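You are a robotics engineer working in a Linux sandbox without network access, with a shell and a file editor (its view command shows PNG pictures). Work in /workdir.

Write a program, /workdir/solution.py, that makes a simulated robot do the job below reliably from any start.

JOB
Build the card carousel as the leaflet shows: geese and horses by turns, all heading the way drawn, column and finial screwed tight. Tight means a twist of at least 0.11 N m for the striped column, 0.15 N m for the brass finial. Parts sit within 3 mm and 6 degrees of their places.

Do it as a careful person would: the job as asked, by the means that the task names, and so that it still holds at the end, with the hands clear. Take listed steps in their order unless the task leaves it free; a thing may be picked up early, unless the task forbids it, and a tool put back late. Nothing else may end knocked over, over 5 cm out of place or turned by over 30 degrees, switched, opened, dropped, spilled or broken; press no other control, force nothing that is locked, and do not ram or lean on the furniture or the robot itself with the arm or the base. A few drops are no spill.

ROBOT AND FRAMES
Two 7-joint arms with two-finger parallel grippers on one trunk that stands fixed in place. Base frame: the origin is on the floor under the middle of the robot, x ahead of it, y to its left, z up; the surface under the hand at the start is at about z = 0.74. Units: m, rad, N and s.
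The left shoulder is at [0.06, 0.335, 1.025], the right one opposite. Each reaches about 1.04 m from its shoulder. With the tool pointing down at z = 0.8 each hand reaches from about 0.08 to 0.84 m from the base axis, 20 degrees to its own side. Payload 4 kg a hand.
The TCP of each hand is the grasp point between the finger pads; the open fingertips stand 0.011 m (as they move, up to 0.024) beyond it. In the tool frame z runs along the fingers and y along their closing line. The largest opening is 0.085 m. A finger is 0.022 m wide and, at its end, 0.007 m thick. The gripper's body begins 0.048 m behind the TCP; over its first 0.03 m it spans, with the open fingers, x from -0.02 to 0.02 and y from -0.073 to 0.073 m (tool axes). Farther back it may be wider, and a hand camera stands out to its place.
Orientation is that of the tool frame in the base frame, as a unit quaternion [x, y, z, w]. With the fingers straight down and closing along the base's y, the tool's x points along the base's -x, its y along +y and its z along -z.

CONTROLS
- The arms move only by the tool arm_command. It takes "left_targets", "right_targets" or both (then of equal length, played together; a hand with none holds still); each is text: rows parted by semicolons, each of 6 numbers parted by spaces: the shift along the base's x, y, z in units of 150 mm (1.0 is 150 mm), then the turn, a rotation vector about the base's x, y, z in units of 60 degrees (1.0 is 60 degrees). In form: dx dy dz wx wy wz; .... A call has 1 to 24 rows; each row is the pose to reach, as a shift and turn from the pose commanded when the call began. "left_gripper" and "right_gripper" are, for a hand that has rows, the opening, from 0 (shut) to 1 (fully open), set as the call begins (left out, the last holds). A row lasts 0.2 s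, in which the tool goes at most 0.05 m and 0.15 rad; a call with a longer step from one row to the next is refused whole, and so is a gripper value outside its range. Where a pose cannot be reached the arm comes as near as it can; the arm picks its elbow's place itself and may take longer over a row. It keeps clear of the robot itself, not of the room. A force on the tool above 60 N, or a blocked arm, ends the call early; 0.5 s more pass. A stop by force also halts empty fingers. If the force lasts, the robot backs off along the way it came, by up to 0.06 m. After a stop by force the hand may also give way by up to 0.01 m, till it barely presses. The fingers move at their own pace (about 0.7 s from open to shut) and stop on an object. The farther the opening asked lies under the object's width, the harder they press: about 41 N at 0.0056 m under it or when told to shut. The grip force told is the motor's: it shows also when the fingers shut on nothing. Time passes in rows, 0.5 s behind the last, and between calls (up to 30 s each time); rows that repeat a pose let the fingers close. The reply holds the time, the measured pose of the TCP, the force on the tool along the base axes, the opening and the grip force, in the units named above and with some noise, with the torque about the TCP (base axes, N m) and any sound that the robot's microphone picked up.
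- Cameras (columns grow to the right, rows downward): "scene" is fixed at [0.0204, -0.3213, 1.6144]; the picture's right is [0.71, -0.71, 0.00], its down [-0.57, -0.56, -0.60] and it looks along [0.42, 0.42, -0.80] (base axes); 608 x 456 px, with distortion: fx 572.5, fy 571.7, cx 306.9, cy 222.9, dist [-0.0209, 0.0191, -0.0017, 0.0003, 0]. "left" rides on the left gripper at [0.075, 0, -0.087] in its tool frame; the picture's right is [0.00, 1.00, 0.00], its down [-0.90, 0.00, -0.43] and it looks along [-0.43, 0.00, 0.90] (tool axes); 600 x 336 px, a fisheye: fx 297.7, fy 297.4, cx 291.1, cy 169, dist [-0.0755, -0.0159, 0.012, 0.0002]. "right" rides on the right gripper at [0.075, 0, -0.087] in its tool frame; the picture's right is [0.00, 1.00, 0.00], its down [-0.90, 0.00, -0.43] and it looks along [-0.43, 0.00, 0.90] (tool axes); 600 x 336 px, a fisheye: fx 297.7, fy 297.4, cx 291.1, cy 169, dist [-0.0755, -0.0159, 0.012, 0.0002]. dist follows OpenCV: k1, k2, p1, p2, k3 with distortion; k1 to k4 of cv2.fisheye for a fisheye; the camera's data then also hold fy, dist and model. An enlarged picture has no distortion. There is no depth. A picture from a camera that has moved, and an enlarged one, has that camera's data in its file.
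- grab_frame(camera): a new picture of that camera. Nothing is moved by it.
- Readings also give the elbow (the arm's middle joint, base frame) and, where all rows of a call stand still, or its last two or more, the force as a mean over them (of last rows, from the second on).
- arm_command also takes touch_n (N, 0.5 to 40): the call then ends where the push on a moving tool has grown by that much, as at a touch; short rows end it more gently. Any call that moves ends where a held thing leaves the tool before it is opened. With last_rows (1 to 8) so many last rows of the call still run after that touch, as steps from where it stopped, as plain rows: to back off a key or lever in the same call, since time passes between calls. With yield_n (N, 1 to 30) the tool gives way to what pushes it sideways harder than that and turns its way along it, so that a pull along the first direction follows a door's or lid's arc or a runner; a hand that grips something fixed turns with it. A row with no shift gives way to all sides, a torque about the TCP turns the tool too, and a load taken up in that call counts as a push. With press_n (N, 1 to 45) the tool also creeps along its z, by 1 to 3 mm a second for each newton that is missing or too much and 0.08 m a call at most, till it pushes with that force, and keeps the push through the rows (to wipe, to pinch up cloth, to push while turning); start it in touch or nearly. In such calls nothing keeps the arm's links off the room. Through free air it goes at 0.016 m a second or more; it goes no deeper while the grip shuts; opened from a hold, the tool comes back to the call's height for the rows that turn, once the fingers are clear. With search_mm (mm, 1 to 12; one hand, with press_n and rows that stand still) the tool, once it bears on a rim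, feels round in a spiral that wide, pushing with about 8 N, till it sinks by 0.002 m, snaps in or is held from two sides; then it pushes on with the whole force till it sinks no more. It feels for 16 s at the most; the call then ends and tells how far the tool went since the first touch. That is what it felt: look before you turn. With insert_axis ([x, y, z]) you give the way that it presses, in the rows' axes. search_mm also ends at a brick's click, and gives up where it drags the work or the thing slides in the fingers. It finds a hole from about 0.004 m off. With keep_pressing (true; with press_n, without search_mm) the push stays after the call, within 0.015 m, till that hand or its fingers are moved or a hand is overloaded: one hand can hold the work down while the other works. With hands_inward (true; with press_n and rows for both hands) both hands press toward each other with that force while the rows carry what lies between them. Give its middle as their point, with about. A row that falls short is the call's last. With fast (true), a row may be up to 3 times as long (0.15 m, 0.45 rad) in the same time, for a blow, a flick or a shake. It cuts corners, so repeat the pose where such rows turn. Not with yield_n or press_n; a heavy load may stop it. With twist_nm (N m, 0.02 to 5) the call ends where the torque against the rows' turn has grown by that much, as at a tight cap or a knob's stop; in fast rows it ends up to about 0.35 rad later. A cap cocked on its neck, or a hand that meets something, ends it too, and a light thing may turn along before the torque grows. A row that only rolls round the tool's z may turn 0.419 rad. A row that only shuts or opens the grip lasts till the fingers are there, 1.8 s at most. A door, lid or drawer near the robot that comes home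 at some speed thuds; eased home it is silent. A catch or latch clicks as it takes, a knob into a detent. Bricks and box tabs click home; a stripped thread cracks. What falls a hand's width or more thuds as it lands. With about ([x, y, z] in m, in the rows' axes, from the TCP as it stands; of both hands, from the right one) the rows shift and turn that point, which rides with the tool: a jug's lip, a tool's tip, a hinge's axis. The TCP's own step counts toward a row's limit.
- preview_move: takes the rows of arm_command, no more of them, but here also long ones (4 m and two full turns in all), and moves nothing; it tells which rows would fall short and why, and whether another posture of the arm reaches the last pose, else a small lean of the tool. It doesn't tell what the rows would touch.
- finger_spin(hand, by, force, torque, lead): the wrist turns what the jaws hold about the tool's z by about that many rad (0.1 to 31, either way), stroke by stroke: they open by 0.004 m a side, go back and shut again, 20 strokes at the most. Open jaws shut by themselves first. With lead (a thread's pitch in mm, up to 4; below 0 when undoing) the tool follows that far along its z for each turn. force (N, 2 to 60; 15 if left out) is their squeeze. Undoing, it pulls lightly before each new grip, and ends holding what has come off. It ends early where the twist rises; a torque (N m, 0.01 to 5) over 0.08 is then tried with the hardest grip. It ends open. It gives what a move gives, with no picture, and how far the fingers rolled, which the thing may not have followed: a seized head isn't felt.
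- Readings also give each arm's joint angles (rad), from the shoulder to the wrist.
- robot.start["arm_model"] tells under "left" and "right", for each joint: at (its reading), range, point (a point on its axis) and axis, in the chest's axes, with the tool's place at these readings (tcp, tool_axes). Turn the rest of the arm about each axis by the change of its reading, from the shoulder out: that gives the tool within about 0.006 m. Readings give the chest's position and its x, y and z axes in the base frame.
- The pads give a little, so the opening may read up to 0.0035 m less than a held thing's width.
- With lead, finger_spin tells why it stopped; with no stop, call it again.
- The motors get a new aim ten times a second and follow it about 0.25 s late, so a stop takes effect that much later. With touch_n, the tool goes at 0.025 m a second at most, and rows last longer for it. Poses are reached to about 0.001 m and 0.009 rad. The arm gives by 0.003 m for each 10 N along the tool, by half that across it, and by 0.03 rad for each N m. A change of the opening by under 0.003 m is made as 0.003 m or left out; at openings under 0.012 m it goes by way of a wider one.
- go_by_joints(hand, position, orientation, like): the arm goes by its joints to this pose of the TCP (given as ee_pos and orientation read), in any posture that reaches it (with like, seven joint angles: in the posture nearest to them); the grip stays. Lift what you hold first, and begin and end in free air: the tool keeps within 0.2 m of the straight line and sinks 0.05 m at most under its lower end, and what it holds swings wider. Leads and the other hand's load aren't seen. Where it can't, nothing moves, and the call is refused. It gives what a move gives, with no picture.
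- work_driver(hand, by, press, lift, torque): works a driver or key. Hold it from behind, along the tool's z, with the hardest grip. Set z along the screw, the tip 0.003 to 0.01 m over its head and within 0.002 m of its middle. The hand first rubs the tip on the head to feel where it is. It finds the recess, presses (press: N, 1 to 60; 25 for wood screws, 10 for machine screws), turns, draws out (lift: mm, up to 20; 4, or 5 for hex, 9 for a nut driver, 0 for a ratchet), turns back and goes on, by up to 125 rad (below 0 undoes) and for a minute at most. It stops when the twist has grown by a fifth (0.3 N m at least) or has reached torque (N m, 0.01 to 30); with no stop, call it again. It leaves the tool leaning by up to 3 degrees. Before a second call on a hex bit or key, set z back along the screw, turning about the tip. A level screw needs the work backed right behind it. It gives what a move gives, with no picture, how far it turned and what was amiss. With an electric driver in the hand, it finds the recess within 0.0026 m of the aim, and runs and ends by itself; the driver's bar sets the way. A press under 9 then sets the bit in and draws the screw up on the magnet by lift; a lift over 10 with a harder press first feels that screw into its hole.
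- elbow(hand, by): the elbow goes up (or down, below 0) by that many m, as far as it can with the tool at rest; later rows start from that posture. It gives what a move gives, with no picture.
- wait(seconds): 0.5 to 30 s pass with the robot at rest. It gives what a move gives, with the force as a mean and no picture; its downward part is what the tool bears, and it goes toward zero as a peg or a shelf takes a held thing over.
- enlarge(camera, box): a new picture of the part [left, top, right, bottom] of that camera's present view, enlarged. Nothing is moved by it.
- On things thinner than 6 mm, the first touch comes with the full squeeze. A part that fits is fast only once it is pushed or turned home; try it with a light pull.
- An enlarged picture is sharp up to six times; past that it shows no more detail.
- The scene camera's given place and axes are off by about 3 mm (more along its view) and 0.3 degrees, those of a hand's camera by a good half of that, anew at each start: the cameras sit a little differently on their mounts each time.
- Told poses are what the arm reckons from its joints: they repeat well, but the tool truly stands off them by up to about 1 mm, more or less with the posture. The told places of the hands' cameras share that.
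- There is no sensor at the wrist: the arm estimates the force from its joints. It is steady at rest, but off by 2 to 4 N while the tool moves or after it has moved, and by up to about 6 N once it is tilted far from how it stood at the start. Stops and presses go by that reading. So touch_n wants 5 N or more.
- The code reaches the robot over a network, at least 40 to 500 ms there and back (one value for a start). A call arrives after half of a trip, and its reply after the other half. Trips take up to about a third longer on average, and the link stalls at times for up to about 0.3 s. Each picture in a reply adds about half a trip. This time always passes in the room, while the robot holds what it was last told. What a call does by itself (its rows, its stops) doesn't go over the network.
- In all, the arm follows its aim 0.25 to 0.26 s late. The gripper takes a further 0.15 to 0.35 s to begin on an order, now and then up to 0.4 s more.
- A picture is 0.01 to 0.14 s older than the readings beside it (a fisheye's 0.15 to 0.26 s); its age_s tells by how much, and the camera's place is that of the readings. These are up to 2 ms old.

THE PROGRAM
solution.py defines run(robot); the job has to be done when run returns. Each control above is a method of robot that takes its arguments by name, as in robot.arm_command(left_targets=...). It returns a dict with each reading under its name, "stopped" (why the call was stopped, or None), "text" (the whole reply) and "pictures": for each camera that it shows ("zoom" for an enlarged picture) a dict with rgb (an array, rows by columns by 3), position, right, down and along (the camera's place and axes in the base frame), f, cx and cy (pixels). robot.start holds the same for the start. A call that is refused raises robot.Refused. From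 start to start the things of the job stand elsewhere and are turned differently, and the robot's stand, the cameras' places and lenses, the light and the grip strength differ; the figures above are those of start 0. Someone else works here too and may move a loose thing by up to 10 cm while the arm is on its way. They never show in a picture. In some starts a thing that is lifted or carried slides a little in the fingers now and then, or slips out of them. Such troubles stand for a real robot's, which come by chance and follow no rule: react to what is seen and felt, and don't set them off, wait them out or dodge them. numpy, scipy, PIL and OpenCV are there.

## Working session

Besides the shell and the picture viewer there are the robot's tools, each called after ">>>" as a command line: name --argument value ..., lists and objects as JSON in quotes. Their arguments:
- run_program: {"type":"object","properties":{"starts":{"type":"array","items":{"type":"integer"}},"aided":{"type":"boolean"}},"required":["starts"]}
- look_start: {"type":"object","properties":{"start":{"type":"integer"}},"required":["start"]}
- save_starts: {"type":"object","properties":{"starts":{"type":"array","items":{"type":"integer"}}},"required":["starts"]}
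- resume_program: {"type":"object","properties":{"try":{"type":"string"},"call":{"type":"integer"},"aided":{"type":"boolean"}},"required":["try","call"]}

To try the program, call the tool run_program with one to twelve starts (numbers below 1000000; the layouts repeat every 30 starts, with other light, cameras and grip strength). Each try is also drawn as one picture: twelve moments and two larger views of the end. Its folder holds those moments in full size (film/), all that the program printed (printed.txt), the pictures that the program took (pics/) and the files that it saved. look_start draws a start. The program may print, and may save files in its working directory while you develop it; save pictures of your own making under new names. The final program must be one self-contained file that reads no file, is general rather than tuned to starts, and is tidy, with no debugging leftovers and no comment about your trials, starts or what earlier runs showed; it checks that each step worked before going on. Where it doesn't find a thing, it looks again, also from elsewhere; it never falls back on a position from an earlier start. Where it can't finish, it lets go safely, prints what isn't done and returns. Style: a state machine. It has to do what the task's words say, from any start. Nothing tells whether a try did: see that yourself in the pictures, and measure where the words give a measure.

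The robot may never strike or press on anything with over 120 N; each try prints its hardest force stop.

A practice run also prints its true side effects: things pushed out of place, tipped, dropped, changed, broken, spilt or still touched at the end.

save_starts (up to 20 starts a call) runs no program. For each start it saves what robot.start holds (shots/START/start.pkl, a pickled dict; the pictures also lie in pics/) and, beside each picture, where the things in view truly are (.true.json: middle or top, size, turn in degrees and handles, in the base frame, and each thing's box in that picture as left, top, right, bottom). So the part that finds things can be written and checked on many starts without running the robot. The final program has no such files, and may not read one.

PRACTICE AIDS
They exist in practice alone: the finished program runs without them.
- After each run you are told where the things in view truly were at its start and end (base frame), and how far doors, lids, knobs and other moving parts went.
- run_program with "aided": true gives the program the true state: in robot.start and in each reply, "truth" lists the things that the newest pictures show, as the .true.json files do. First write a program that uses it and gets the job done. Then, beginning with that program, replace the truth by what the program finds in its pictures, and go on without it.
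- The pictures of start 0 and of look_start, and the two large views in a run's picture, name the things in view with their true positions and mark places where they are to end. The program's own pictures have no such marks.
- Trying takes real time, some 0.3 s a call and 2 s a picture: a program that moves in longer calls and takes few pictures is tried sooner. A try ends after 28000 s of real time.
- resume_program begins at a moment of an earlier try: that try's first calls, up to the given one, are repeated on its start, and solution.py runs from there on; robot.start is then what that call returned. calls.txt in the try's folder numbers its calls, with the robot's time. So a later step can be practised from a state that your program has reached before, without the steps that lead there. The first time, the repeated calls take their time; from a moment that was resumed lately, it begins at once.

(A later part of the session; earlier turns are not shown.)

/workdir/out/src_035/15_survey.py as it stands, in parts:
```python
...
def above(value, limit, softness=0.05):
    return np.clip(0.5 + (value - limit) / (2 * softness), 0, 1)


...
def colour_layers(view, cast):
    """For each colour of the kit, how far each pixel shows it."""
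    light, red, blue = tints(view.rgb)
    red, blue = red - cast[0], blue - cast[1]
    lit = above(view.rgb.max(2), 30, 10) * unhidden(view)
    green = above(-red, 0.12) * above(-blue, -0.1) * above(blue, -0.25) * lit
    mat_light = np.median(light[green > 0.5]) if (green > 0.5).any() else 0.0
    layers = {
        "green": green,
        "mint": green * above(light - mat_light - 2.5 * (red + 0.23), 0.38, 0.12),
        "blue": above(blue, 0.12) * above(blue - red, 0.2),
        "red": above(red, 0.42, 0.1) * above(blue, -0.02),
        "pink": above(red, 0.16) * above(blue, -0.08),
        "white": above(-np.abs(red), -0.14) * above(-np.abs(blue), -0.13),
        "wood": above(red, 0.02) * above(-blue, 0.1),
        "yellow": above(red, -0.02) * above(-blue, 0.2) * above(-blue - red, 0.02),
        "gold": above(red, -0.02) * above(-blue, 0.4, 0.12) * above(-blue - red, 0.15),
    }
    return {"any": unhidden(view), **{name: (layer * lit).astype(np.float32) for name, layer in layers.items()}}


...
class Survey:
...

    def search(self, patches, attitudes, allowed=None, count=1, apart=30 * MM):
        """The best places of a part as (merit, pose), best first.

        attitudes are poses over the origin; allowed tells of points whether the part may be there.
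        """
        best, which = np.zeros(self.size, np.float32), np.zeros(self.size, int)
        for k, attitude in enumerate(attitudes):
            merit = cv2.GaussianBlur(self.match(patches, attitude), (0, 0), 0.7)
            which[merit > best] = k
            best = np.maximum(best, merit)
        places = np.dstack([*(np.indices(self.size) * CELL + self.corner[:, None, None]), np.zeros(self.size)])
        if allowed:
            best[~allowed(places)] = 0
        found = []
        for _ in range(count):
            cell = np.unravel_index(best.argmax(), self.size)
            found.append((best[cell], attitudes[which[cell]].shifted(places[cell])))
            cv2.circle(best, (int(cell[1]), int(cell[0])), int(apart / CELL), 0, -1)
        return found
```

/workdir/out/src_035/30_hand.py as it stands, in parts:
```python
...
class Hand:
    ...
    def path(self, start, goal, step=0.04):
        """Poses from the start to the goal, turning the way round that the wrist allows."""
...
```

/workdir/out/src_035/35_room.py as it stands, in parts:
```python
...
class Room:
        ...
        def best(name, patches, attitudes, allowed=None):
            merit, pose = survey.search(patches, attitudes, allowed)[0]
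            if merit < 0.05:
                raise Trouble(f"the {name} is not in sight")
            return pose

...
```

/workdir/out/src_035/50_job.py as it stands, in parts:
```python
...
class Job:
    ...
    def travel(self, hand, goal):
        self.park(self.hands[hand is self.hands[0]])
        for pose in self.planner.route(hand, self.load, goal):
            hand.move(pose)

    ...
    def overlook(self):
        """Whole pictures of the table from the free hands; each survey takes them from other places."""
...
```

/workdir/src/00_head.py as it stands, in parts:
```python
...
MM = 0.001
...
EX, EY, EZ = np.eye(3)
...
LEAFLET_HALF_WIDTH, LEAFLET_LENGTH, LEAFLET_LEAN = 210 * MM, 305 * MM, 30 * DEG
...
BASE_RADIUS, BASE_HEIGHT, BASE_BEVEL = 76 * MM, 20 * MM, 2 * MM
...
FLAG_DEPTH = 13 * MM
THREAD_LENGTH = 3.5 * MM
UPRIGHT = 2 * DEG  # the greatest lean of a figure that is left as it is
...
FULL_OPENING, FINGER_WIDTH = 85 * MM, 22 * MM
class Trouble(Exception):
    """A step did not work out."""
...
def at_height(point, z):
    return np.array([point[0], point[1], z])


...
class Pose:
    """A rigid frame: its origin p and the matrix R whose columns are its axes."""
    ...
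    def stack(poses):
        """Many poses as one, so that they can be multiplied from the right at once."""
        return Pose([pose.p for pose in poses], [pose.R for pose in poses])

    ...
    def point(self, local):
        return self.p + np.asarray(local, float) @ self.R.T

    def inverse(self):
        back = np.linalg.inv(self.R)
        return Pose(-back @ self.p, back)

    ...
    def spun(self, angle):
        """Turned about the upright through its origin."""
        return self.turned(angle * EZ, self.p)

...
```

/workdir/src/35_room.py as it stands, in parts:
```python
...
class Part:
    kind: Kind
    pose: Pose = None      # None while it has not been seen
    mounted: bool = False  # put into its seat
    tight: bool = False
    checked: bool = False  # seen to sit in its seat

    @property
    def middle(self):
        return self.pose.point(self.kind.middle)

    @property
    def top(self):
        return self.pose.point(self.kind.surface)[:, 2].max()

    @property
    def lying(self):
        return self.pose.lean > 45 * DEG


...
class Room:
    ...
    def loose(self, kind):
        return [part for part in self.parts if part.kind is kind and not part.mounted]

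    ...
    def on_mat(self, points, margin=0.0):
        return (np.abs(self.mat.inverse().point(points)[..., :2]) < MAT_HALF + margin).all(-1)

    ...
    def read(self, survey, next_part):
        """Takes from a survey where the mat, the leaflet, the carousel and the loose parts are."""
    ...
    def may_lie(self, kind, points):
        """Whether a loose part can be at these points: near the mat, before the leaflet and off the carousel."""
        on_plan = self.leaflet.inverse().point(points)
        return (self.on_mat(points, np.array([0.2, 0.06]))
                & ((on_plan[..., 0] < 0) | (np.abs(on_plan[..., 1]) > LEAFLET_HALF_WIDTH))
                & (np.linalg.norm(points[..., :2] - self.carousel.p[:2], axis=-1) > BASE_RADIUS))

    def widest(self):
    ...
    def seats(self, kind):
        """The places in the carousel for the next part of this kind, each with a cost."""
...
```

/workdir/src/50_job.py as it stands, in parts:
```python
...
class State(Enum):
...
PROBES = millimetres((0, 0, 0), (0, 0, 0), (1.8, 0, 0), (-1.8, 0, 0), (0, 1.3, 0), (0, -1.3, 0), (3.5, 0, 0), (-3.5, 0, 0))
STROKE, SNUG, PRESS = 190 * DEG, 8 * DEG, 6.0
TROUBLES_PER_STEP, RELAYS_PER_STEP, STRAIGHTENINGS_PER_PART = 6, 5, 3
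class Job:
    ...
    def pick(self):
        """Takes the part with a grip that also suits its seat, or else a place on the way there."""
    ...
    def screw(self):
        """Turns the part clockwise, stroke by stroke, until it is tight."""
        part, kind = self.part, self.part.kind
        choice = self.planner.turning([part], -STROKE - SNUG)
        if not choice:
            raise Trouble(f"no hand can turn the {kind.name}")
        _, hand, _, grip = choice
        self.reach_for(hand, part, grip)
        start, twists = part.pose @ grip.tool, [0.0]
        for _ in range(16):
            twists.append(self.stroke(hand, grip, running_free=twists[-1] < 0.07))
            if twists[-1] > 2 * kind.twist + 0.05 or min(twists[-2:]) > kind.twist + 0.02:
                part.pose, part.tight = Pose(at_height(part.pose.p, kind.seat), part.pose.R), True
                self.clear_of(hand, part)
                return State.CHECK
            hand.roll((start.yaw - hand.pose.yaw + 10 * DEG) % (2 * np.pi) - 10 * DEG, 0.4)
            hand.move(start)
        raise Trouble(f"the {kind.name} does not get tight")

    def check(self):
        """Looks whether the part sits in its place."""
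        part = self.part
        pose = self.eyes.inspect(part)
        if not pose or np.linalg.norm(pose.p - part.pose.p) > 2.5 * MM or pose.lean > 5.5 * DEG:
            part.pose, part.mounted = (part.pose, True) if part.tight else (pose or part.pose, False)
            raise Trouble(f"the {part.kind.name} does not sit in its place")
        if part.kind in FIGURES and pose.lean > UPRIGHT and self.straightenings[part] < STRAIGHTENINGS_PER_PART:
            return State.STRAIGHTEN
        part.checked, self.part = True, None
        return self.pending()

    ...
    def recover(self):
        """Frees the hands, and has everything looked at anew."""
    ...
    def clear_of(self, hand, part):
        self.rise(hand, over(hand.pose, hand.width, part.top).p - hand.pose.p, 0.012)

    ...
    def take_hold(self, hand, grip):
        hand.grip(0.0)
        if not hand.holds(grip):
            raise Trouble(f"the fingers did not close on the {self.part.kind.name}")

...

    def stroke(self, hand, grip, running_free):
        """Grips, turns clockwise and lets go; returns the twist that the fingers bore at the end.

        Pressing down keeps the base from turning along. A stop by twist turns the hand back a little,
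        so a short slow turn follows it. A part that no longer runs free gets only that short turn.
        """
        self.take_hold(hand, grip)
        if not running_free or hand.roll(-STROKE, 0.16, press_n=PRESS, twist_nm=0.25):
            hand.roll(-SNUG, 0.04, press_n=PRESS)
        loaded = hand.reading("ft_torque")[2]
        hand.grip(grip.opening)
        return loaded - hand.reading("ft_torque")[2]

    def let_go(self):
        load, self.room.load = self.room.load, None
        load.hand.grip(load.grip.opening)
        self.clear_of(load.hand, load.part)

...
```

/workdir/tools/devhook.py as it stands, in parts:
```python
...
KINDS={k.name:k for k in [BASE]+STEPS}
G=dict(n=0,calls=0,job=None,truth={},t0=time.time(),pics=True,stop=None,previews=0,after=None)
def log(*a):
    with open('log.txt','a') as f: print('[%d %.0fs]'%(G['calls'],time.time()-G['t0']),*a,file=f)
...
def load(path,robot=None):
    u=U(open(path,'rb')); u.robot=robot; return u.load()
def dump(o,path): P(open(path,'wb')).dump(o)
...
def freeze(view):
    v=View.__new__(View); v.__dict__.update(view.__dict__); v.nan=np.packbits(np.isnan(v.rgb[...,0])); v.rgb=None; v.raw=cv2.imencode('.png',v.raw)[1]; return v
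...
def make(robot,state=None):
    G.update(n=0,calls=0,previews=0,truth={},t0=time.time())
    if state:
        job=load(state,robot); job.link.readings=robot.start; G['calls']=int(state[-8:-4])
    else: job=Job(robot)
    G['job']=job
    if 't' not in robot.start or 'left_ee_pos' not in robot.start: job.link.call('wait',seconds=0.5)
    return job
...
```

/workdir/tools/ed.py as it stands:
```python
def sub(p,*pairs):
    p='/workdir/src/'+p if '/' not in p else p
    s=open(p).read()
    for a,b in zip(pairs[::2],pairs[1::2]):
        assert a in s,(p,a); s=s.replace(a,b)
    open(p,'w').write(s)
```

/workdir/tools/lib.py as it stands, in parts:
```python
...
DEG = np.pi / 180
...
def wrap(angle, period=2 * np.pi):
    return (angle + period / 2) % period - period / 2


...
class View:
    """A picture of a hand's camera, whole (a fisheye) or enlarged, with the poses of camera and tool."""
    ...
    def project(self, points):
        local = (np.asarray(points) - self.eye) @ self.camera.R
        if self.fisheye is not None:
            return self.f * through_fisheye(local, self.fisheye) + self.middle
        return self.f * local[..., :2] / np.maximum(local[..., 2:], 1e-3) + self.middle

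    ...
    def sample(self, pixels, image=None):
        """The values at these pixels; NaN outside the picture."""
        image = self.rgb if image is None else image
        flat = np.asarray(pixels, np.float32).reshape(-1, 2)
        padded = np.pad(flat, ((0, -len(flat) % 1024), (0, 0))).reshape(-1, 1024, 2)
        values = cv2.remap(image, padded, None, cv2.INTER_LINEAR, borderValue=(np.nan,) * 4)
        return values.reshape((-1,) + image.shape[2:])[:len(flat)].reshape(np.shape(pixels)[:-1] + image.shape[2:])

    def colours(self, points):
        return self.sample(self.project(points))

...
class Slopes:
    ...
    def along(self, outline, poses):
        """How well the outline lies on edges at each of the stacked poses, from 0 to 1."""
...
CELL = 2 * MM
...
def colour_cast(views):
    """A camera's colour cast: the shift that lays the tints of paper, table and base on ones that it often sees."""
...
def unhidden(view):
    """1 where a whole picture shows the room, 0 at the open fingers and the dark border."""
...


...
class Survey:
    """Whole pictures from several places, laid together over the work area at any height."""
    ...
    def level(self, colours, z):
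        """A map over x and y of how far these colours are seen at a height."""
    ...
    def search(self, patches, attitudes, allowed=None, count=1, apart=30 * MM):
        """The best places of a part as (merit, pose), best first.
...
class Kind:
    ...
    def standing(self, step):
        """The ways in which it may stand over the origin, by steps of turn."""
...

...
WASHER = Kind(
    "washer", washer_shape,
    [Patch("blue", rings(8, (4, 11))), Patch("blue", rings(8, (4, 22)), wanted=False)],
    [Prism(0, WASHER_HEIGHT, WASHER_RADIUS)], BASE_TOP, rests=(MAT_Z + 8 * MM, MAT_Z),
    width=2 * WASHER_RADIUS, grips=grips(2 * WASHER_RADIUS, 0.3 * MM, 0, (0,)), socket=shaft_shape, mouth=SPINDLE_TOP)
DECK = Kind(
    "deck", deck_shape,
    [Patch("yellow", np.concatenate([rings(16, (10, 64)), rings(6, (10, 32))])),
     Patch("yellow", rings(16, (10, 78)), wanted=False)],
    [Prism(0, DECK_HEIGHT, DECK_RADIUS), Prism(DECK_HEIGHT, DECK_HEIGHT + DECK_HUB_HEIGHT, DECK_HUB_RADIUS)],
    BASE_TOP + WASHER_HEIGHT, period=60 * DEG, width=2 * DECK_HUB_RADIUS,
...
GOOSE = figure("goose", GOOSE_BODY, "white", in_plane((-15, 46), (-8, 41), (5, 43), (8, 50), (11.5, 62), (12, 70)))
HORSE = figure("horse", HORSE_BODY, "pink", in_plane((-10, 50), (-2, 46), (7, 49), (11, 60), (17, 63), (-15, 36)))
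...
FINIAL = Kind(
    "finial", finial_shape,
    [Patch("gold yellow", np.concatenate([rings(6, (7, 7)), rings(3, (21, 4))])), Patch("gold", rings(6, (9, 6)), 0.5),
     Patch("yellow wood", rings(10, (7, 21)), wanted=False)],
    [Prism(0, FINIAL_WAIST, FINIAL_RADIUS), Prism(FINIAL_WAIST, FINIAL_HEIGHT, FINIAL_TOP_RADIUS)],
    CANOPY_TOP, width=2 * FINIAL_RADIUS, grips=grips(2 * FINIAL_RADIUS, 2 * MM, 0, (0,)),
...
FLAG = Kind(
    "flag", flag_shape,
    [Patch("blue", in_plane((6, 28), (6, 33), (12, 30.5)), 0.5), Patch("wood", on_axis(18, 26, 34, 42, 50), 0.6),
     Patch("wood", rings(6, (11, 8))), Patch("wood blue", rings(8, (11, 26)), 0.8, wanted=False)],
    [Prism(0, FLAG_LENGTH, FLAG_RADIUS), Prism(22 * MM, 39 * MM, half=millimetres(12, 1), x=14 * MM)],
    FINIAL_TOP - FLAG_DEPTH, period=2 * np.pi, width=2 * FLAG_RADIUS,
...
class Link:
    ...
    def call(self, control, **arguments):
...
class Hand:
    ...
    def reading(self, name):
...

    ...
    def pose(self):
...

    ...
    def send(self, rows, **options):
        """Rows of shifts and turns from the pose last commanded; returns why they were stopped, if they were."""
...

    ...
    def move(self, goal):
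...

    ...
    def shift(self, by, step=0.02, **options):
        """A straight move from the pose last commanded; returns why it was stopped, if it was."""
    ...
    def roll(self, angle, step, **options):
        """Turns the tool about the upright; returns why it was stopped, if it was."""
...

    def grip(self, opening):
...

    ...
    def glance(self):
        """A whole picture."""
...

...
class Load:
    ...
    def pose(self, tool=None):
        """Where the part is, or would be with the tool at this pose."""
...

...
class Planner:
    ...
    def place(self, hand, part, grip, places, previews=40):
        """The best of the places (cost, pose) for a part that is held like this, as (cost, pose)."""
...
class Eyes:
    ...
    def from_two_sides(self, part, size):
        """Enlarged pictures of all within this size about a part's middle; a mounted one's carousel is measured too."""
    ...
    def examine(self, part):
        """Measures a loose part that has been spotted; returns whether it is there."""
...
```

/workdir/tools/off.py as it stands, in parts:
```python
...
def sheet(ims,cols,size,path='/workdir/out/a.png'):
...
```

```bash
cd /workdir && cat > solution.py <<'E'
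import sys; sys.path.insert(0,'/workdir/tools')
import devhook
from lib import *
def run(robot):
    j=devhook.make(robot,'/workdir/runs/038_start44/state_0704.pkl'); h=j.hands[0]
    j.link.call('grab_frame',camera='scene')
    def show(t):
        T={x['name'][-6:]:x for x in j.link.readings.get('truth') or []}
        print(t,'yaw %.1f T %s F %s z %.1f g %.0f'%(h.pose.yaw/DEG,h.reading('ft_torque').round(2).tolist(),h.reading('ft_force').round(1).tolist(),h.pose.p[2]*1000,h.reading('grasp_force')),[T[k]['yaw'] for k in('finial','canopy','column','l base') if k in T],'STOP' if j.link.readings['stopped'] else '')
    h.glance(); show('open'); h.grip(0); show('shut')
    for a,step,t in [(-10,.03,.15),(-10,.03,.25),(-10,.03,.4),(-10,.03,.25),(-20,.16,.4),(-20,.16,.25),(20,.03,.15),(20,.03,.15),(40,.03,.15),(40,.16,.15),(-20,.03,.15),(-30,.16,.15),(-30,.03,.15),(-30,.03,.15)]:
        h.roll(a*DEG,step,press_n=8,twist_nm=t); show('%d %.2f %.2f'%(a,step,t))
    h.grip(.036); show('open')
E
```

```text
(no output)
```

>>> resume_program --try "038_start44" --call 743 --aided true

```text
start 44: the program crashed; ended at 1147 s after 12 calls; force stops 0; side effects: cr finial is still touched; picture: runs/041_start44/film.png
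truly, at the start (base frame, m): carousel base middle [0.592, 0.019, 0.78], turned -90.0 degrees; plastic washer middle [0.426, 0.153, 0.759], turned -90.0 degrees; carousel deck middle [0.416, 0.303, 0.762], turned -47.0 degrees; carousel goose middle [0.568, -0.136, 0.801], turned -90.0 degrees; carousel horse middle [0.569, -0.211, 0.801], turned -90.0 degrees; carousel goose middle [0.649, -0.285, 0.801], turned -90.0 degrees; carousel horse middle [0.648, -0.135, 0.801], turned -90.0 degrees; carousel goose middle [0.649, -0.21, 0.801], turned -90.0 degrees; carousel horse middle [0.569, -0.286, 0.801], turned -90.0 degrees; striped canopy middle [0.642, 0.3, 0.773], turned -70.0 degrees; pennant flag middle [0.459, -0.234, 0.777], turned -90.0 degrees; striped column middle [0.631, 0.155, 0.814], turned -90.0 degrees; brass finial middle [0.503, -0.155, 0.762], turned 25.0 degrees; carousel project board middle [0.537, 0.019, 0.751], turned -90.0 degrees; carousel leaflet middle [0.859, -0.056, 0.873], turned -89.0 degrees
truly, at the end (base frame, m): carousel base middle [0.595, 0.019, 0.78], turned -91.0 degrees; carousel deck middle [0.595, 0.019, 0.786], turned 13.0 degrees; carousel horse middle [0.557, -0.017, 0.824], turned -46.0 degrees; striped canopy middle [0.595, 0.019, 0.896], turned -40.0 degrees; pennant flag middle [0.459, -0.235, 0.777], turned -90.0 degrees; brass finial middle [0.595, 0.019, 0.933], turned 36.0 degrees; carousel project board middle [0.537, 0.019, 0.751], turned -90.0 degrees; carousel leaflet middle [0.859, -0.056, 0.873], turned -89.0 degrees; battery light bar middle [0.629, -0.565, 0.757], turned -90.0 degrees; tree layer middle [0.676, -0.565, 0.799], turned -90.0 degrees; scalloped mount middle [0.724, -0.565, 0.799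], turned -90.0 degrees
open yaw -135.2 T [-0.24, -0.13, -0.05] F [-0.5, 2.0, -0.1] z 950.2 g 0 [92.0, -40.0, -91.0] 
shut yaw -135.2 T [-0.22, -0.11, -0.02] F [1.0, 0.9, 0.0] z 949.9 g 40 [92.0, -40.0, -91.0] 
-10 0.03 0.15 yaw -135.8 T [-0.3, -0.07, -0.07] F [0.0, 1.8, -1.1] z 949.8 g 40 [92.0, -40.0, -91.0] STOP
-10 0.03 0.25 yaw -145.6 T [-0.02, -0.18, 0.02] F [-1.4, 1.3, 8.0] z 949.9 g 40 [82.0, -40.0, -91.0] 
-10 0.03 0.40 yaw -155.6 T [-0.15, -0.03, 0.1] F [-1.7, 1.2, 8.6] z 949.8 g 40 [72.0, -40.0, -91.0] 
-10 0.03 0.25 yaw -165.3 T [-0.05, -0.2, 0.08] F [-2.4, 2.2, 8.0] z 949.8 g 40 [62.0, -40.0, -91.0] 
-20 0.16 0.40 yaw -185.6 T [-0.21, -0.21, -0.02] F [-1.3, 1.9, 7.6] z 949.7 g 40 [42.0, -40.0, -91.0] 
-20 0.16 0.25 yaw -205.5 T [-0.22, -0.09, 0.05] F [-0.7, 3.5, 8.1] z 949.6 g 40 [22.0, -40.0, -91.0] 
20 0.03 0.15 yaw -192.7 T [-0.26, -0.12, 0.01] F [-0.5, 2.1, 0.8] z 949.8 g 41 [35.0, -40.0, -91.0] STOP
20 0.03 0.15 yaw -192.0 T [-0.31, -0.27, 0.05] F [-1.2, 2.1, -1.1] z 949.8 g 40 [36.0, -40.0, -91.0] STOP
Traceback (most recent call last):
  File "solution.py", line 12, in run
    h.roll(a*DEG,step,press_n=8,twist_nm=t); show('%d %.2f %.2f'%(a,step,t))
    ~~~~~~^^^^^^^^^^^^^^^^^^^^^^^^^^^^^^^^^
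  File "/workdir/tools/lib.py", line 1100, in roll
    return self.send([np.append(np.zeros(5), a) for a in (*angles, angle)], **options)
           ~~~~~~~~~^^^^^^^^^^^^^^^^^^^^^^^^^^^^^^^^^^^^^^^^^^^^^^^^^^^^^^^^^^^^^^^^^^
  File "/workdir/tools/lib.py", line 1067, in send
    reply = self.link.call("arm_command", **self.targets(rows), **options)
  File "/workdir/tools/devhook.py", line 49, in call
    r=call0(s,control,**a); j=G['job']
  File "/workdir/tools/lib.py", line 977, in call
    raise Trouble(f"{control} was refused: {refusal}") from None
lib.Trouble: arm_command was refused: the rows must be a list of 1 to 24 entries
```

```bash
cd /workdir && cat > solution.py <<'E'
import sys; sys.path.insert(0,'/workdir/tools')
import devhook
from lib import *
def run(robot):
    j=devhook.make(robot,'/workdir/runs/038_start44/state_0704.pkl'); h=j.hands[0]
    j.link.call('grab_frame',camera='scene')
    def show(t):
        T={x['name'][-6:]:x for x in j.link.readings.get('truth') or []}
        print(t,'yaw %.0f Tz %.2f Fz %.1f z %.1f'%(h.pose.yaw/DEG,h.reading('ft_torque')[2],h.reading('ft_force')[2],h.pose.p[2]*1000),'rel',round(wrap(T['finial']['yaw']-T['l base']['yaw']-91,360)),'base',T['l base']['yaw'],'can',T['canopy']['yaw'],'STOP' if j.link.readings['stopped'] else '')
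    h.glance(); h.roll(-150*DEG,.3); h.grip(0); show('shut')
    for k in range(3): h.roll(50*DEG,.1,press_n=8); show('undo')
    h.send([np.zeros(6)]*8,press_n=1); show('ease')
    for k in range(11): h.roll(-18*DEG,.06); show('free')
    h.grip(.036); show('open'); h.roll(190*DEG,.3); h.grip(0); show('shut')
    for p in (1,1,2,2,3,3,4,4,6,6):
        h.roll(-20*DEG,.06,press_n=p); show('p%d'%p)
    h.grip(.036); show('open')
E
```

```text
(no output)
```

>>> resume_program --try "038_start44" --call 743 --aided true

```text
start 44: the program ran to its end; ended at 1199 s after 33 calls; force stops 0; side effects: none; picture: runs/042_start44/film.png
truly, at the start (base frame, m): carousel base middle [0.592, 0.019, 0.78], turned -90.0 degrees; plastic washer middle [0.426, 0.153, 0.759], turned -90.0 degrees; carousel deck middle [0.416, 0.303, 0.762], turned -47.0 degrees; carousel goose middle [0.568, -0.136, 0.801], turned -90.0 degrees; carousel horse middle [0.569, -0.211, 0.801], turned -90.0 degrees; carousel goose middle [0.649, -0.285, 0.801], turned -90.0 degrees; carousel horse middle [0.648, -0.135, 0.801], turned -90.0 degrees; carousel goose middle [0.649, -0.21, 0.801], turned -90.0 degrees; carousel horse middle [0.569, -0.286, 0.801], turned -90.0 degrees; striped canopy middle [0.642, 0.3, 0.773], turned -70.0 degrees; pennant flag middle [0.459, -0.234, 0.777], turned -90.0 degrees; striped column middle [0.631, 0.155, 0.814], turned -90.0 degrees; brass finial middle [0.503, -0.155, 0.762], turned 25.0 degrees; carousel project board middle [0.537, 0.019, 0.751], turned -90.0 degrees; carousel leaflet middle [0.859, -0.056, 0.873], turned -89.0 degrees
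truly, at the end (base frame, m): carousel base middle [0.594, 0.019, 0.78], turned -163.0 degrees; carousel deck middle [0.594, 0.019, 0.786], turned -58.0 degrees; carousel goose middle [0.55, -0.008, 0.824], turned -58.0 degrees; striped canopy middle [0.594, 0.019, 0.896], turned -115.0 degrees; pennant flag middle [0.459, -0.235, 0.777], turned -90.0 degrees; brass finial middle [0.594, 0.019, 0.933], turned -47.0 degrees; carousel project board middle [0.537, 0.019, 0.751], turned -90.0 degrees; carousel leaflet middle [0.859, -0.056, 0.873], turned -89.0 degrees; battery light bar middle [0.629, -0.565, 0.757], turned -90.0 degrees; tree layer middle [0.676, -0.565, 0.799], turned -90.0 degrees; scalloped mount middle [0.724, -0.565, 0.799], turned -90.0 degrees
shut yaw 75 Tz 0.04 Fz -0.5 z 950.6 rel 92 base -91.0 can -40.0 
undo yaw -235 Tz -0.06 Fz 7.1 z 950.1 rel 142 base -91.0 can -37.0 
undo yaw -185 Tz -0.05 Fz 7.7 z 950.1 rel -169 base -91.0 can -34.0 
undo yaw -135 Tz -0.12 Fz 8.2 z 950.2 rel -118 base -91.0 can -34.0 
ease yaw -135 Tz -0.04 Fz 1.9 z 950.2 rel -118 base -91.0 can -34.0 
free yaw -153 Tz -0.02 Fz 2.2 z 950.2 rel -136 base -91.0 can -34.0 
free yaw -171 Tz 0.04 Fz 2.6 z 950.1 rel -154 base -91.0 can -34.0 
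free yaw -189 Tz 0.08 Fz 3.0 z 950.0 rel -172 base -91.0 can -34.0 
free yaw -207 Tz -0.03 Fz 0.7 z 950.0 rel 170 base -91.0 can -34.0 
free yaw -225 Tz 0.09 Fz -0.2 z 949.9 rel 152 base -91.0 can -34.0 
free yaw -243 Tz 0.03 Fz -1.8 z 949.9 rel 140 base -95.0 can -44.0 
free yaw -261 Tz 0.21 Fz -1.2 z 949.8 rel 135 base -106.0 can -56.0 
free yaw 81 Tz 0.20 Fz -0.4 z 949.8 rel 133 base -118.0 can -68.0 
free yaw 63 Tz 0.23 Fz -1.3 z 949.7 rel 133 base -131.0 can -81.0 
free yaw 45 Tz 0.09 Fz 0.2 z 949.7 rel 131 base -145.0 can -96.0 
free yaw 27 Tz 0.14 Fz -1.0 z 949.4 rel 129 base -159.0 can -110.0 
open yaw 27 Tz 0.06 Fz -1.3 z 949.4 rel 130 base -160.0 can -110.0 
shut yaw -143 Tz 0.01 Fz 0.2 z 949.7 rel 130 base -160.0 can -110.0 
p1 yaw -163 Tz 0.17 Fz -0.8 z 949.7 rel 112 base -160.0 can -110.0 
p1 yaw -183 Tz 0.20 Fz -0.6 z 949.6 rel 95 base -160.0 can -111.0 
p2 yaw -202 Tz 0.25 Fz 2.0 z 949.2 rel 83 base -160.0 can -111.0 
p2 yaw -223 Tz 0.35 Fz 2.5 z 949.0 rel 73 base -161.0 can -113.0 
p3 yaw -243 Tz 0.20 Fz 3.7 z 948.2 rel 72 base -161.0 can -113.0 
p3 yaw -263 Tz 0.37 Fz 3.2 z 947.7 rel 71 base -162.0 can -114.0 
p4 yaw 77 Tz 0.21 Fz 2.1 z 947.2 rel 71 base -163.0 can -114.0 
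p4 yaw 57 Tz 0.14 Fz 4.2 z 946.8 rel 60 base -163.0 can -115.0 
p6 yaw 37 Tz 0.06 Fz 6.4 z 946.7 rel 40 base -163.0 can -115.0 
p6 yaw 17 Tz 0.25 Fz 5.5 z 946.3 rel 25 base -163.0 can -115.0 
open yaw 17 Tz -0.02 Fz -1.0 z 946.3 rel 25 base -163.0 can -115.0
```

```bash
cd /workdir
cat > tools/sv2.py <<'E'
# saved surveys of dev runs
from off import *
def views_of(path):
    out=[]
    for side,raw,d in pickle.load(open(path,'rb')):
        v=View.__new__(View); v.__dict__.update(d); v.raw=raw; v.rgb=raw.astype(np.float32); out.append((side,v))
    return out
def survey_of(path):
    V=views_of(path); casts={s:colour_cast([v for t,v in V if t==s]) for s in dict(V)}
    return Survey([v for _,v in V],[casts[s] for s,_ in V]),casts
def top(S,z,cols):
    "ortho picture and colour maps"
    x,y=np.meshgrid(*[np.arange(n)*CELL+c for n,c in zip(S.size,S.corner)],indexing='ij'); P=np.stack([x,y,0*x+z],-1)
    C=np.array([np.where(v.sample(v.project(P),unhidden(v))[...,None]>.9,v.colours(P),np.nan) for v in S.views])
    import warnings; warnings.simplefilter('ignore')
    ims=[np.nan_to_num(np.nanmedian(C,0)).astype(np.uint8)[...,::-1]]+[np.dstack([S.level(c,z)]*3) for c in cols]
    return [np.ascontiguousarray(i[::-1,::-1]) for i in ims]
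E
cat > /tmp/t.py <<'E'
import sys; sys.path.insert(0,'/workdir/tools')
from sv2 import *
ims=[]
for n in (1,2):
    S,c=survey_of('runs/038_start43/views%d.pkl'%n); print({k:v.round(2).tolist() for k,v in c.items()})
    print([(round(float(m),3),(p.p*1000).round()) for m,p in S.search(DECK.patches,DECK.standing(1),count=3)])
    ims+=top(S,.759,['yellow'])
sheet(ims,2,560)
E
python3 /tmp/t.py
```

```text
{'left': [-0.03, -0.1], 'right': [-0.01, -0.07]}
[(0.415, array([251., 545., 749.])), (0.392, array([187., 387., 749.])), (0.388, array([195., 353., 749.]))]
{'left': [-0.03, -0.1], 'right': [-0.01, -0.07]}
[(0.571, array([ 167., -533.,  749.])), (0.524, array([ 169., -503.,  749.])), (0.478, array([177., 535., 749.]))]
```

View /workdir/out/a.png

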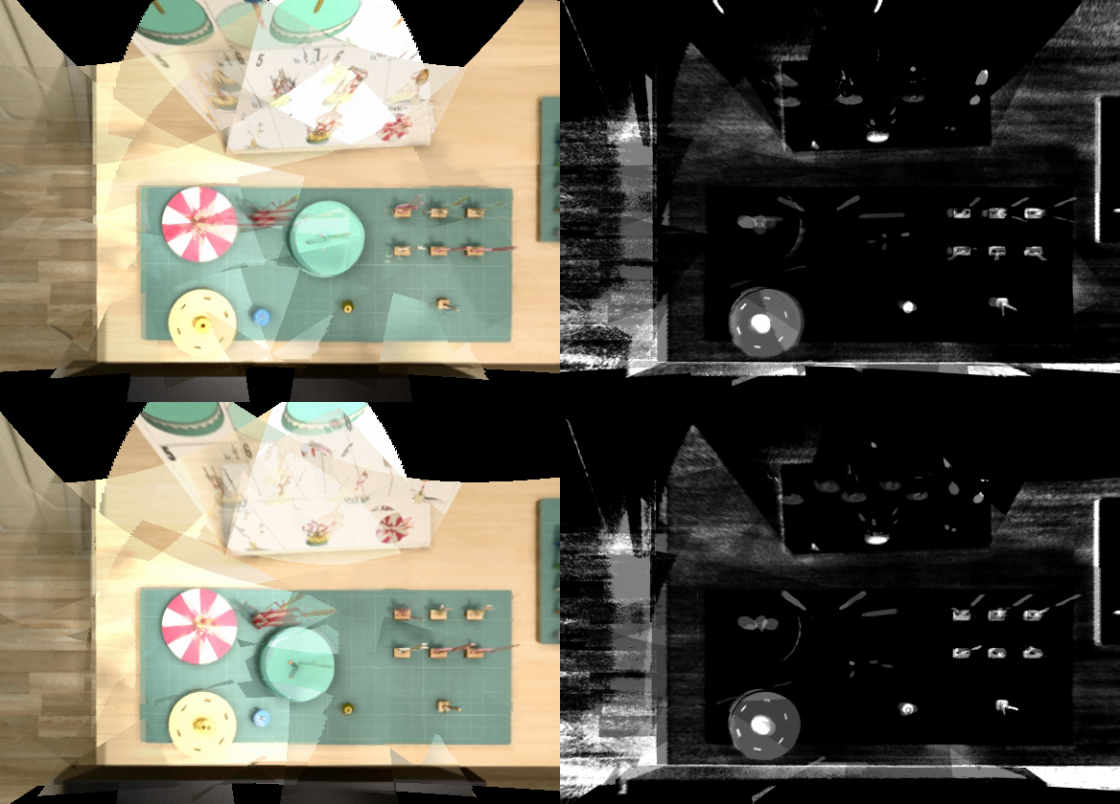

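```bash
cd /workdir && cat > /tmp/e.py <<'E'
import sys,re; sys.path.insert(0,'/workdir/tools')
from ed import sub
sub('15_survey.py','''        "yellow": above(red, -0.02) * above(-blue, 0.2) * above(-blue - red, 0.02),''',
'''        "yellow": above(red, -0.02) * above(-blue, 0.2 - 0.1 * glaring) * above(-blue - red, 0.02),''',
'''    lit = above(view.rgb.max(2), 30, 10) * unhidden(view)
''','''    lit, glaring = above(view.rgb.max(2), 30, 10) * unhidden(view), above(view.rgb[..., 1], 235, 12)
''','''    def search(self, patches, attitudes, allowed=None, count=1, apart=30 * MM):''','''    def search(self, patches, attitudes, likelihood=None, count=1, apart=30 * MM):''',
'allowed tells of points whether the part may be there','likelihood tells of points how well the part may be there',
'''        if allowed:
            best[~allowed(places)] = 0
''','''        if likelihood:
            best *= likelihood(places)
''')
sub('35_room.py','''        """Whether a loose part can be at these points: near the mat, before the leaflet and off the carousel."""
        on_plan = self.leaflet.inverse().point(points)
        return (self.on_mat(points, np.array([0.2, 0.06]))
                & ((on_plan[..., 0] < 0) | (np.abs(on_plan[..., 1]) > LEAFLET_HALF_WIDTH))
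                & (np.linalg.norm(points[..., :2] - self.carousel.p[:2], axis=-1) > BASE_RADIUS))
''','''        """How well a loose part may be at these points: on or near the mat, before the leaflet and off the carousel."""
        on_plan = self.leaflet.inverse().point(points)
        return ((0.3 * self.on_mat(points, np.array([0.2, 0.06])) + 0.7 * self.on_mat(points, 0.02))
                * ((on_plan[..., 0] < 0) | (np.abs(on_plan[..., 1]) > LEAFLET_HALF_WIDTH))
                * (np.linalg.norm(points[..., :2] - self.carousel.p[:2], axis=-1) > BASE_RADIUS))
''','''    tight: bool = False
''','''    turned: float = 0.0    # down its thread
    tight: bool = False
''')
sub('00_head.py','THREAD_LENGTH = 3.5 * MM','THREAD_LENGTH, THREAD_TURNS = 3.5 * MM, 1080 * DEG')
s=open('/workdir/src/50_job.py').read()
a=s.index('        start, twists = part.pose'); b=s.index('    def check(self)')
s=s[:a]+'''        start, signs = part.pose @ grip.tool, 0
        for _ in range(24):
            ahead = THREAD_TURNS - SHORT_STROKE / 2 - part.turned
            turned, stopped, twist = self.stroke(hand, grip, np.clip(ahead, SHORT_STROKE, STROKE))
            more = stopped + (twist > kind.twist + 0.02) + (twist > 2 * kind.twist)
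            part.turned, signs = part.turned + turned, signs + more if more or ahead < 0 else 0
            if signs >= 3:
                part.pose, part.tight = Pose(at_height(self.room.carousel.p, kind.seat), part.pose.R), True
                self.clear_of(hand, part)
                return State.CHECK
            hand.roll(turned, 0.4)
            hand.move(start)
        raise Trouble(f"the {kind.name} does not get tight")

'''+s[b:]
a=s.index('    def stroke(self'); b=s.index('    def let_go(self)')
s=s[:a]+'''    def stroke(self, hand, grip, angle):
        """Grips, turns clockwise and lets go; returns the turn, whether a twist stopped it, and the twist at its end.

        Pressing down keeps the base from turning along. A stop by twist turns the hand back a little,
        so a short slow turn follows it.
        """
        self.take_hold(hand, grip)
        yaw = hand.pose.yaw
        stopped = bool(hand.roll(-angle, 0.16 if angle > SHORT_STROKE else 0.06, press_n=PRESS, twist_nm=0.25))
        if stopped:
            hand.roll(-SNUG, 0.04, press_n=PRESS)
        loaded = hand.reading("ft_torque")[2]
        hand.grip(grip.opening)
        return wrap(yaw - hand.pose.yaw - angle / 2) + angle / 2, stopped, loaded - hand.reading("ft_torque")[2]

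'''+s[b:]
s=s.replace('STROKE, SNUG, PRESS = 190 * DEG, 8 * DEG, 6.0','STROKE, SHORT_STROKE, SNUG, PRESS = 180 * DEG, 24 * DEG, 8 * DEG, 4.0')
s=s.replace('''        """Turns the part clockwise, stroke by stroke, until it is tight."""''','''        """Turns the part clockwise, stroke by stroke, until there have been three signs that it is tight."""''')
open('/workdir/src/50_job.py','w').write(s)
E
python3 /tmp/e.py && bash tools/build.sh && python3 /tmp/t.py && cat > tools/drops.py <<'E'
# drops several parts, then saves a survey and close views of each
import devhook
from devhook import *
def run(robot):
    G['stop']=lambda j: j.step>=4 or sum(j.troubles.values())>3
    j=make(robot); j.run(); room=j.room; rnd=np.random.default_rng(int(room.carousel.p[0]*1e6))
    todo=room.loose(GOOSE)[:2]+room.loose(HORSE)[:2]+room.loose(FLAG)+room.loose(FINIAL)
    for k,part in enumerate(todo):
        try:
            j.part=part; j.eyes.examine(part); j.pick(); load=room.load; c=room.carousel.p
            seat=j.planner.place(load.hand,part,load.grip,room.seats(part.kind))[1]
            share=[1,.3,.6,.05,rnd.uniform(.3,1),rnd.uniform(.2,.6)][k]
            p=load.source.p+share*(seat.p-load.source.p); p[2]=max(p[2]+.03,.81) if share==1 else .88+.05*rnd.random()+(.06 if part.kind is FLAG else 0)
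            j.pilot.travel(load.hand,Pose(p,(seat if share>.5 else load.source).R).spun(rnd.normal()*.2*(share<1))@load.grip.tool)
            load.hand.send([[.004*i*rnd.choice([1]),0,0,0,0,0] for i in range(1,4)] if share<1 else [np.zeros(6)],**{load.hand.side+'_gripper':load.grip.opening/FULL_OPENING})
            room.load=None; part.pose=None; log('DROP',part.kind.name,p*1000); load.hand.shift(.08*EZ)
        except Trouble as t: log('!!',t); j.recover(); room.load=None
    j.part=None; j.eyes.overlook()
    pickle.dump([(h.side,v.raw,{k:x for k,x in v.__dict__.items() if k not in('rgb','raw')}) for h,v in j.eyes.views],open('viewsD.pkl','wb'))
    T=list({(t['name'],tuple(t['centre'])):t for L in G['truth'].values() for c,t in L if c>G['calls']-18}.values()); pickle.dump(T,open('truthD.pkl','wb'))
    j.eyes.views=[]; rd=j.link.readings; j.link.readings=None; dump(j,'state_%04d.pkl'%(G['calls']+G['previews'])); j.link.readings=rd; log('DROPPED at',G['calls']+G['previews'])
    for n,t in enumerate(T):
        kind=KINDS.get(t['name'].split()[-1])
        if kind in(GOOSE,HORSE,FLAG,FINIAL) and t['tilt']>8:
            log('   fallen',t); part=Part(WASHER,Pose(t['centre']))
            try: pickle.dump(([freeze(v) for v in j.eyes.from_two_sides(part,kind.size)],t),open('fallen_%d_%s.pkl'%(n,kind.name),'wb'))
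            except Trouble as e: log('!!',e)
E
cat > solution.py <<'E'
import sys; sys.path.insert(0,'/workdir/tools')
from drops import run
E
```

```text
{'left': [-0.03, -0.1], 'right': [-0.01, -0.07]}
[(0.488, array([291., 137., 749.])), (0.42, array([249., 127., 749.])), (0.415, array([251., 545., 749.]))]
{'left': [-0.03, -0.1], 'right': [-0.01, -0.07]}
[(0.571, array([ 167., -533.,  749.])), (0.524, array([ 169., -503.,  749.])), (0.48, array([289., 139., 749.]))]
```

>>> run_program --starts '[49,50,51,52,53]' --aided true

```text
start 49: the program ran to its end; ended at 804 s after 626 calls; force stops 0; side effects: none; picture: runs/043_start49/film.png
truly, at the start (base frame, m): carousel base middle [0.603, -0.098, 0.78], turned -89.0 degrees; plastic washer middle [0.435, 0.033, 0.759], turned -89.0 degrees; carousel deck middle [0.407, 0.179, 0.762], turned 137.0 degrees; carousel goose middle [0.582, -0.253, 0.801], turned -89.0 degrees; carousel horse middle [0.584, -0.329, 0.801], turned -89.0 degrees; carousel goose middle [0.666, -0.401, 0.801], turned -89.0 degrees; carousel horse middle [0.662, -0.252, 0.801], turned -89.0 degrees; carousel goose middle [0.664, -0.326, 0.801], turned -89.0 degrees; carousel horse middle [0.586, -0.404, 0.801], turned -89.0 degrees; striped canopy middle [0.66, 0.193, 0.773], turned 12.0 degrees; pennant flag middle [0.475, -0.354, 0.777], turned -89.0 degrees; striped column middle [0.64, 0.038, 0.814], turned -89.0 degrees; brass finial middle [0.492, -0.219, 0.762], turned -76.0 degrees; carousel project board middle [0.548, -0.099, 0.751], turned -89.0 degrees
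truly, at the end (base frame, m): carousel base middle [0.603, -0.099, 0.78], turned -102.0 degrees; carousel deck middle [0.603, -0.098, 0.786], turned -170.0 degrees; carousel goose middle [0.564, -0.132, 0.824], turned -50.0 degrees; carousel horse middle [0.531, -0.318, 0.756], turned -87.0 degrees; carousel goose middle [0.597, -0.253, 0.76], turned 91.0 degrees; carousel horse middle [0.625, -0.221, 0.762], turned -178.0 degrees; carousel goose middle [0.652, -0.116, 0.824], turned 70.0 degrees; carousel horse middle [0.586, -0.404, 0.801], turned -89.0 degrees; striped canopy middle [0.66, 0.193, 0.773], turned 12.0 degrees; pennant flag middle [0.474, -0.354, 0.777], turned -89.0 degrees; striped column middle [0.603, -0.099, 0.865], turned 154.0 degrees; brass finial middle [0.522, -0.137, 0.76], turned 92.0 degrees; carousel project board middle [0.548, -0.099, 0.751], turned -89.0 degrees; carousel leaflet middle [0.919, -0.119, 0.873], turned -75.0 degrees
CALIBRATE: the left camera's views of the base do not agree

start 50: the program ran to its end; ended at 761 s after 642 calls; force stops 0; side effects: none; picture: runs/043_start50/film.png
truly, at the start (base frame, m): carousel base middle [0.498, 0.025, 0.78], turned -90.0 degrees; plastic washer middle [0.333, 0.161, 0.759], turned -90.0 degrees; carousel deck middle [0.363, 0.281, 0.762], turned -90.0 degrees; carousel goose middle [0.473, -0.13, 0.801], turned -90.0 degrees; carousel horse middle [0.473, -0.205, 0.801], turned -90.0 degrees; carousel goose middle [0.553, -0.28, 0.801], turned -90.0 degrees; carousel horse middle [0.553, -0.13, 0.801], turned -90.0 degrees; carousel goose middle [0.553, -0.205, 0.801], turned -90.0 degrees; carousel horse middle [0.473, -0.28, 0.801],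 turned -90.0 degrees; striped canopy middle [0.557, 0.285, 0.773], turned 12.0 degrees; pennant flag middle [0.363, -0.227, 0.777], turned -90.0 degrees; striped column middle [0.642, 0.165, 0.755], turned 37.0 degrees; brass finial middle [0.314, -0.033, 0.762], turned 90.0 degrees; carousel project board middle [0.443, 0.025, 0.751], turned -90.0 degrees; carousel leaflet middle [0.785, 0.147, 0.873], turned -87.0 degrees
truly, at the end (base frame, m): carousel base middle [0.497, 0.025, 0.78], turned -90.0 degrees; carousel deck middle [0.497, 0.025, 0.786], turned -150.0 degrees; carousel goose middle [0.473, -0.13, 0.801], turned -90.0 degrees; carousel horse middle [0.531, -0.177, 0.757], turned -70.0 degrees; carousel goose middle [0.579, -0.195, 0.757], turned -83.0 degrees; carousel horse middle [0.533, -0.048, 0.767], turned -50.0 degrees; carousel goose middle [0.378, 0.038, 0.761], turned -101.0 degrees; carousel horse middle [0.473, -0.28, 0.801], turned -90.0 degrees; striped canopy middle [0.557, 0.285, 0.773], turned 12.0 degrees; pennant flag middle [0.493, -0.069, 0.759], turned 130.0 degrees; striped column middle [0.642, 0.165, 0.755], turned 37.0 degrees; brass finial middle [0.363, 0.003, 0.761], turned 38.0 degrees; carousel project board middle [0.443, 0.025, 0.751], turned -90.0 degrees; carousel leaflet middle [0.785, 0.147, 0.873], turned -87.0 degrees
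PICK: the deck is not where it was seen
FIND: the column is not in sight
FIND: the column is not in sight
FIND: the column is not in sight

start 51: the program ran to its end; ended at 1019 s after 807 calls; force stops 2, the hardest at 85 N; side effects: none; picture: runs/043_start51/film.png
truly, at the start (base frame, m): carousel base middle [0.505, -0.041, 0.78], turned -92.0 degrees; plastic washer middle [0.346, 0.1, 0.759], turned -92.0 degrees; carousel deck middle [0.337, 0.22, 0.762], turned 16.0 degrees; carousel goose middle [0.474, -0.195, 0.801], turned -92.0 degrees; carousel horse middle [0.471, -0.27, 0.801], turned -92.0 degrees; carousel goose middle [0.548, -0.348, 0.801], turned -92.0 degrees; carousel horse middle [0.554, -0.198, 0.801], turned -92.0 degrees; carousel goose middle [0.551, -0.273, 0.801], turned -92.0 degrees; carousel horse middle [0.468, -0.345, 0.801], turned -92.0 degrees; striped canopy middle [0.542, 0.223, 0.773], turned -92.0 degrees; pennant flag middle [0.361, -0.288, 0.777], turned -92.0 degrees; striped column middle [0.637, 0.046, 0.755], turned 148.0 degrees; brass finial middle [0.399, -0.223, 0.762], turned 135.0 degrees; carousel project board middle [0.45, -0.039, 0.751], turned -92.0 degrees; carousel leaflet middle [0.776, -0.045, 0.873], turned -94.0 degrees; tree layer middle [0.576, -0.615, 0.799], turned -90.0 degrees
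truly, at the end (base frame, m): carousel base middle [0.509, -0.04, 0.78], turned -110.0 degrees; carousel deck middle [0.509, -0.039, 0.786], turned -34.0 degrees; carousel goose middle [0.538, -0.161, 0.75], turned -83.0 degrees; carousel horse middle [0.471, -0.27, 0.801], turned -92.0 degrees; carousel goose middle [0.547, -0.041, 0.827], turned 86.0 degrees; carousel horse middle [0.618, -0.065, 0.756], turned 102.0 degrees; carousel goose middle [0.569, 0.051, 0.769], turned 146.0 degrees; carousel horse middle [0.53, -0.322, 0.758], turned -82.0 degrees; striped canopy middle [0.542, 0.223, 0.773], turned -92.0 degrees; pennant flag middle [0.43, -0.22, 0.751], turned -142.0 degrees; striped column middle [0.509, -0.04, 0.865], turned 134.0 degrees; brass finial middle [0.436, -0.173, 0.762], turned 133.0 degrees; carousel project board middle [0.45, -0.039, 0.751], turned -92.0 degrees; carousel leaflet middle [0.776, -0.045, 0.873], turned -94.0 degrees; battery light bar middle [0.529, -0.615, 0.757], turned -90.0 degrees; tree layer middle [0.576, -0.615, 0.799], turned -90.0 degrees
PICK: the fingers did not close on the goose
STRAIGHTEN: the left arm did not get through: stopped in row 2 (left hand): the force on the tool passed its limit at 82 N (the readings are from after the stop); the commanded pose is now the measured one
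STRAIGHTEN: the left arm did not get through: stopped in row 2 (left hand): the force on the tool passed its limit at 85 N (the readings are from after the stop); the commanded pose is now the measured one
CHECK: the goose does not sit in its place

start 52: the program ran to its end; ended at 825 s after 618 calls; force stops 0; side effects: none; picture: runs/043_start52/film.png
truly, at the start (base frame, m): carousel base middle [0.503, 0.054, 0.78], turned -91.0 degrees; plastic washer middle [0.341, 0.191, 0.759], turned -91.0 degrees; carousel deck middle [0.322, 0.315, 0.762], turned 9.0 degrees; carousel goose middle [0.476, -0.101, 0.801], turned -91.0 degrees; carousel horse middle [0.475, -0.176, 0.801], turned -91.0 degrees; carousel goose middle [0.554, -0.252, 0.801], turned -91.0 degrees; carousel horse middle [0.556, -0.103, 0.801], turned -91.0 degrees; carousel goose middle [0.555, -0.177, 0.801], turned -91.0 degrees; carousel horse middle [0.474, -0.251, 0.801], turned -91.0 degrees; striped canopy middle [0.535, 0.318, 0.773], turned -91.0 degrees; pennant flag middle [0.365, -0.197, 0.777], turned -91.0 degrees; striped column middle [0.637, 0.246, 0.755], turned -97.0 degrees; brass finial middle [0.43, -0.122, 0.762], turned -170.0 degrees; carousel project board middle [0.448, 0.054, 0.751], turned -91.0 degrees
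truly, at the end (base frame, m): carousel base middle [0.504, 0.053, 0.78], turned -91.0 degrees; carousel deck middle [0.504, 0.054, 0.786], turned -108.0 degrees; carousel goose middle [0.465, 0.019, 0.824], turned -48.0 degrees; carousel horse middle [0.533, -0.187, 0.759], turned -117.0 degrees; carousel goose middle [0.619, -0.175, 0.749], turned -99.0 degrees; carousel horse middle [0.524, -0.072, 0.75], turned 157.0 degrees; carousel goose middle [0.481, 0.161, 0.769], turned -168.0 degrees; carousel horse middle [0.474, -0.251, 0.801], turned -91.0 degrees; striped canopy middle [0.535, 0.318, 0.773], turned -91.0 degrees; pennant flag middle [0.427, -0.058, 0.751], turned -82.0 degrees; striped column middle [0.504, 0.053, 0.865], turned -30.0 degrees; brass finial middle [0.457, -0.075, 0.762], turned -163.0 degrees; carousel project board middle [0.449, 0.054, 0.751], turned -91.0 degrees; carousel leaflet middle [0.794, -0.029, 0.873], turned -96.0 degrees

start 53: the program ran to its end; ended at 783 s after 664 calls; force stops 0; side effects: none; picture: runs/043_start53/film.png
truly, at the start (base frame, m): carousel base middle [0.499, -0.03, 0.78], turned -89.0 degrees; plastic washer middle [0.331, 0.101, 0.759], turned -89.0 degrees; carousel deck middle [0.313, 0.21, 0.762], turned 88.0 degrees; carousel goose middle [0.478, -0.185, 0.801], turned -89.0 degrees; carousel horse middle [0.48, -0.261, 0.801], turned -89.0 degrees; carousel goose middle [0.562, -0.333, 0.801], turned -89.0 degrees; carousel horse middle [0.558, -0.184, 0.801], turned -89.0 degrees; carousel goose middle [0.56, -0.258, 0.801], turned -89.0 degrees; carousel horse middle [0.482, -0.336, 0.801], turned -89.0 degrees; striped canopy middle [0.52, 0.236,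 0.773], turned -89.0 degrees; pennant flag middle [0.371, -0.286, 0.777], turned -89.0 degrees; striped column middle [0.664, 0.07, 0.755], turned -16.0 degrees; brass finial middle [0.394, -0.155, 0.762], turned -177.0 degrees; carousel project board middle [0.444, -0.031, 0.751], turned -89.0 degrees; carousel leaflet middle [0.797, 0.01, 0.873], turned -95.0 degrees; tree layer middle [0.576, -0.615, 0.799], turned -90.0 degrees
truly, at the end (base frame, m): carousel base middle [0.5, -0.029, 0.78], turned -89.0 degrees; carousel deck middle [0.499, -0.029, 0.786], turned 120.0 degrees; carousel goose middle [0.478, -0.185, 0.801], turned -89.0 degrees; carousel horse middle [0.48, -0.261, 0.801], turned -89.0 degrees; carousel goose middle [0.585, -0.25, 0.758], turned -93.0 degrees; carousel horse middle [0.533, -0.157, 0.758], turned 45.0 degrees; carousel goose middle [0.386, -0.066, 0.75], turned -33.0 degrees; carousel horse middle [0.44, -0.349, 0.757], turned -62.0 degrees; striped canopy middle [0.52, 0.236, 0.773], turned -89.0 degrees; pennant flag middle [0.406, -0.148, 0.751], turned -174.0 degrees; striped column middle [0.664, 0.07, 0.755], turned -16.0 degrees; brass finial middle [0.41, -0.066, 0.76], turned -60.0 degrees; carousel project board middle [0.444, -0.031, 0.751], turned -89.0 degrees; carousel leaflet middle [0.797, 0.01, 0.873], turned -95.0 degrees
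FIND: the column is not in sight
FIND: the column is not in sight
FIND: the column is not in sight
FIND: the column is not in sight
```

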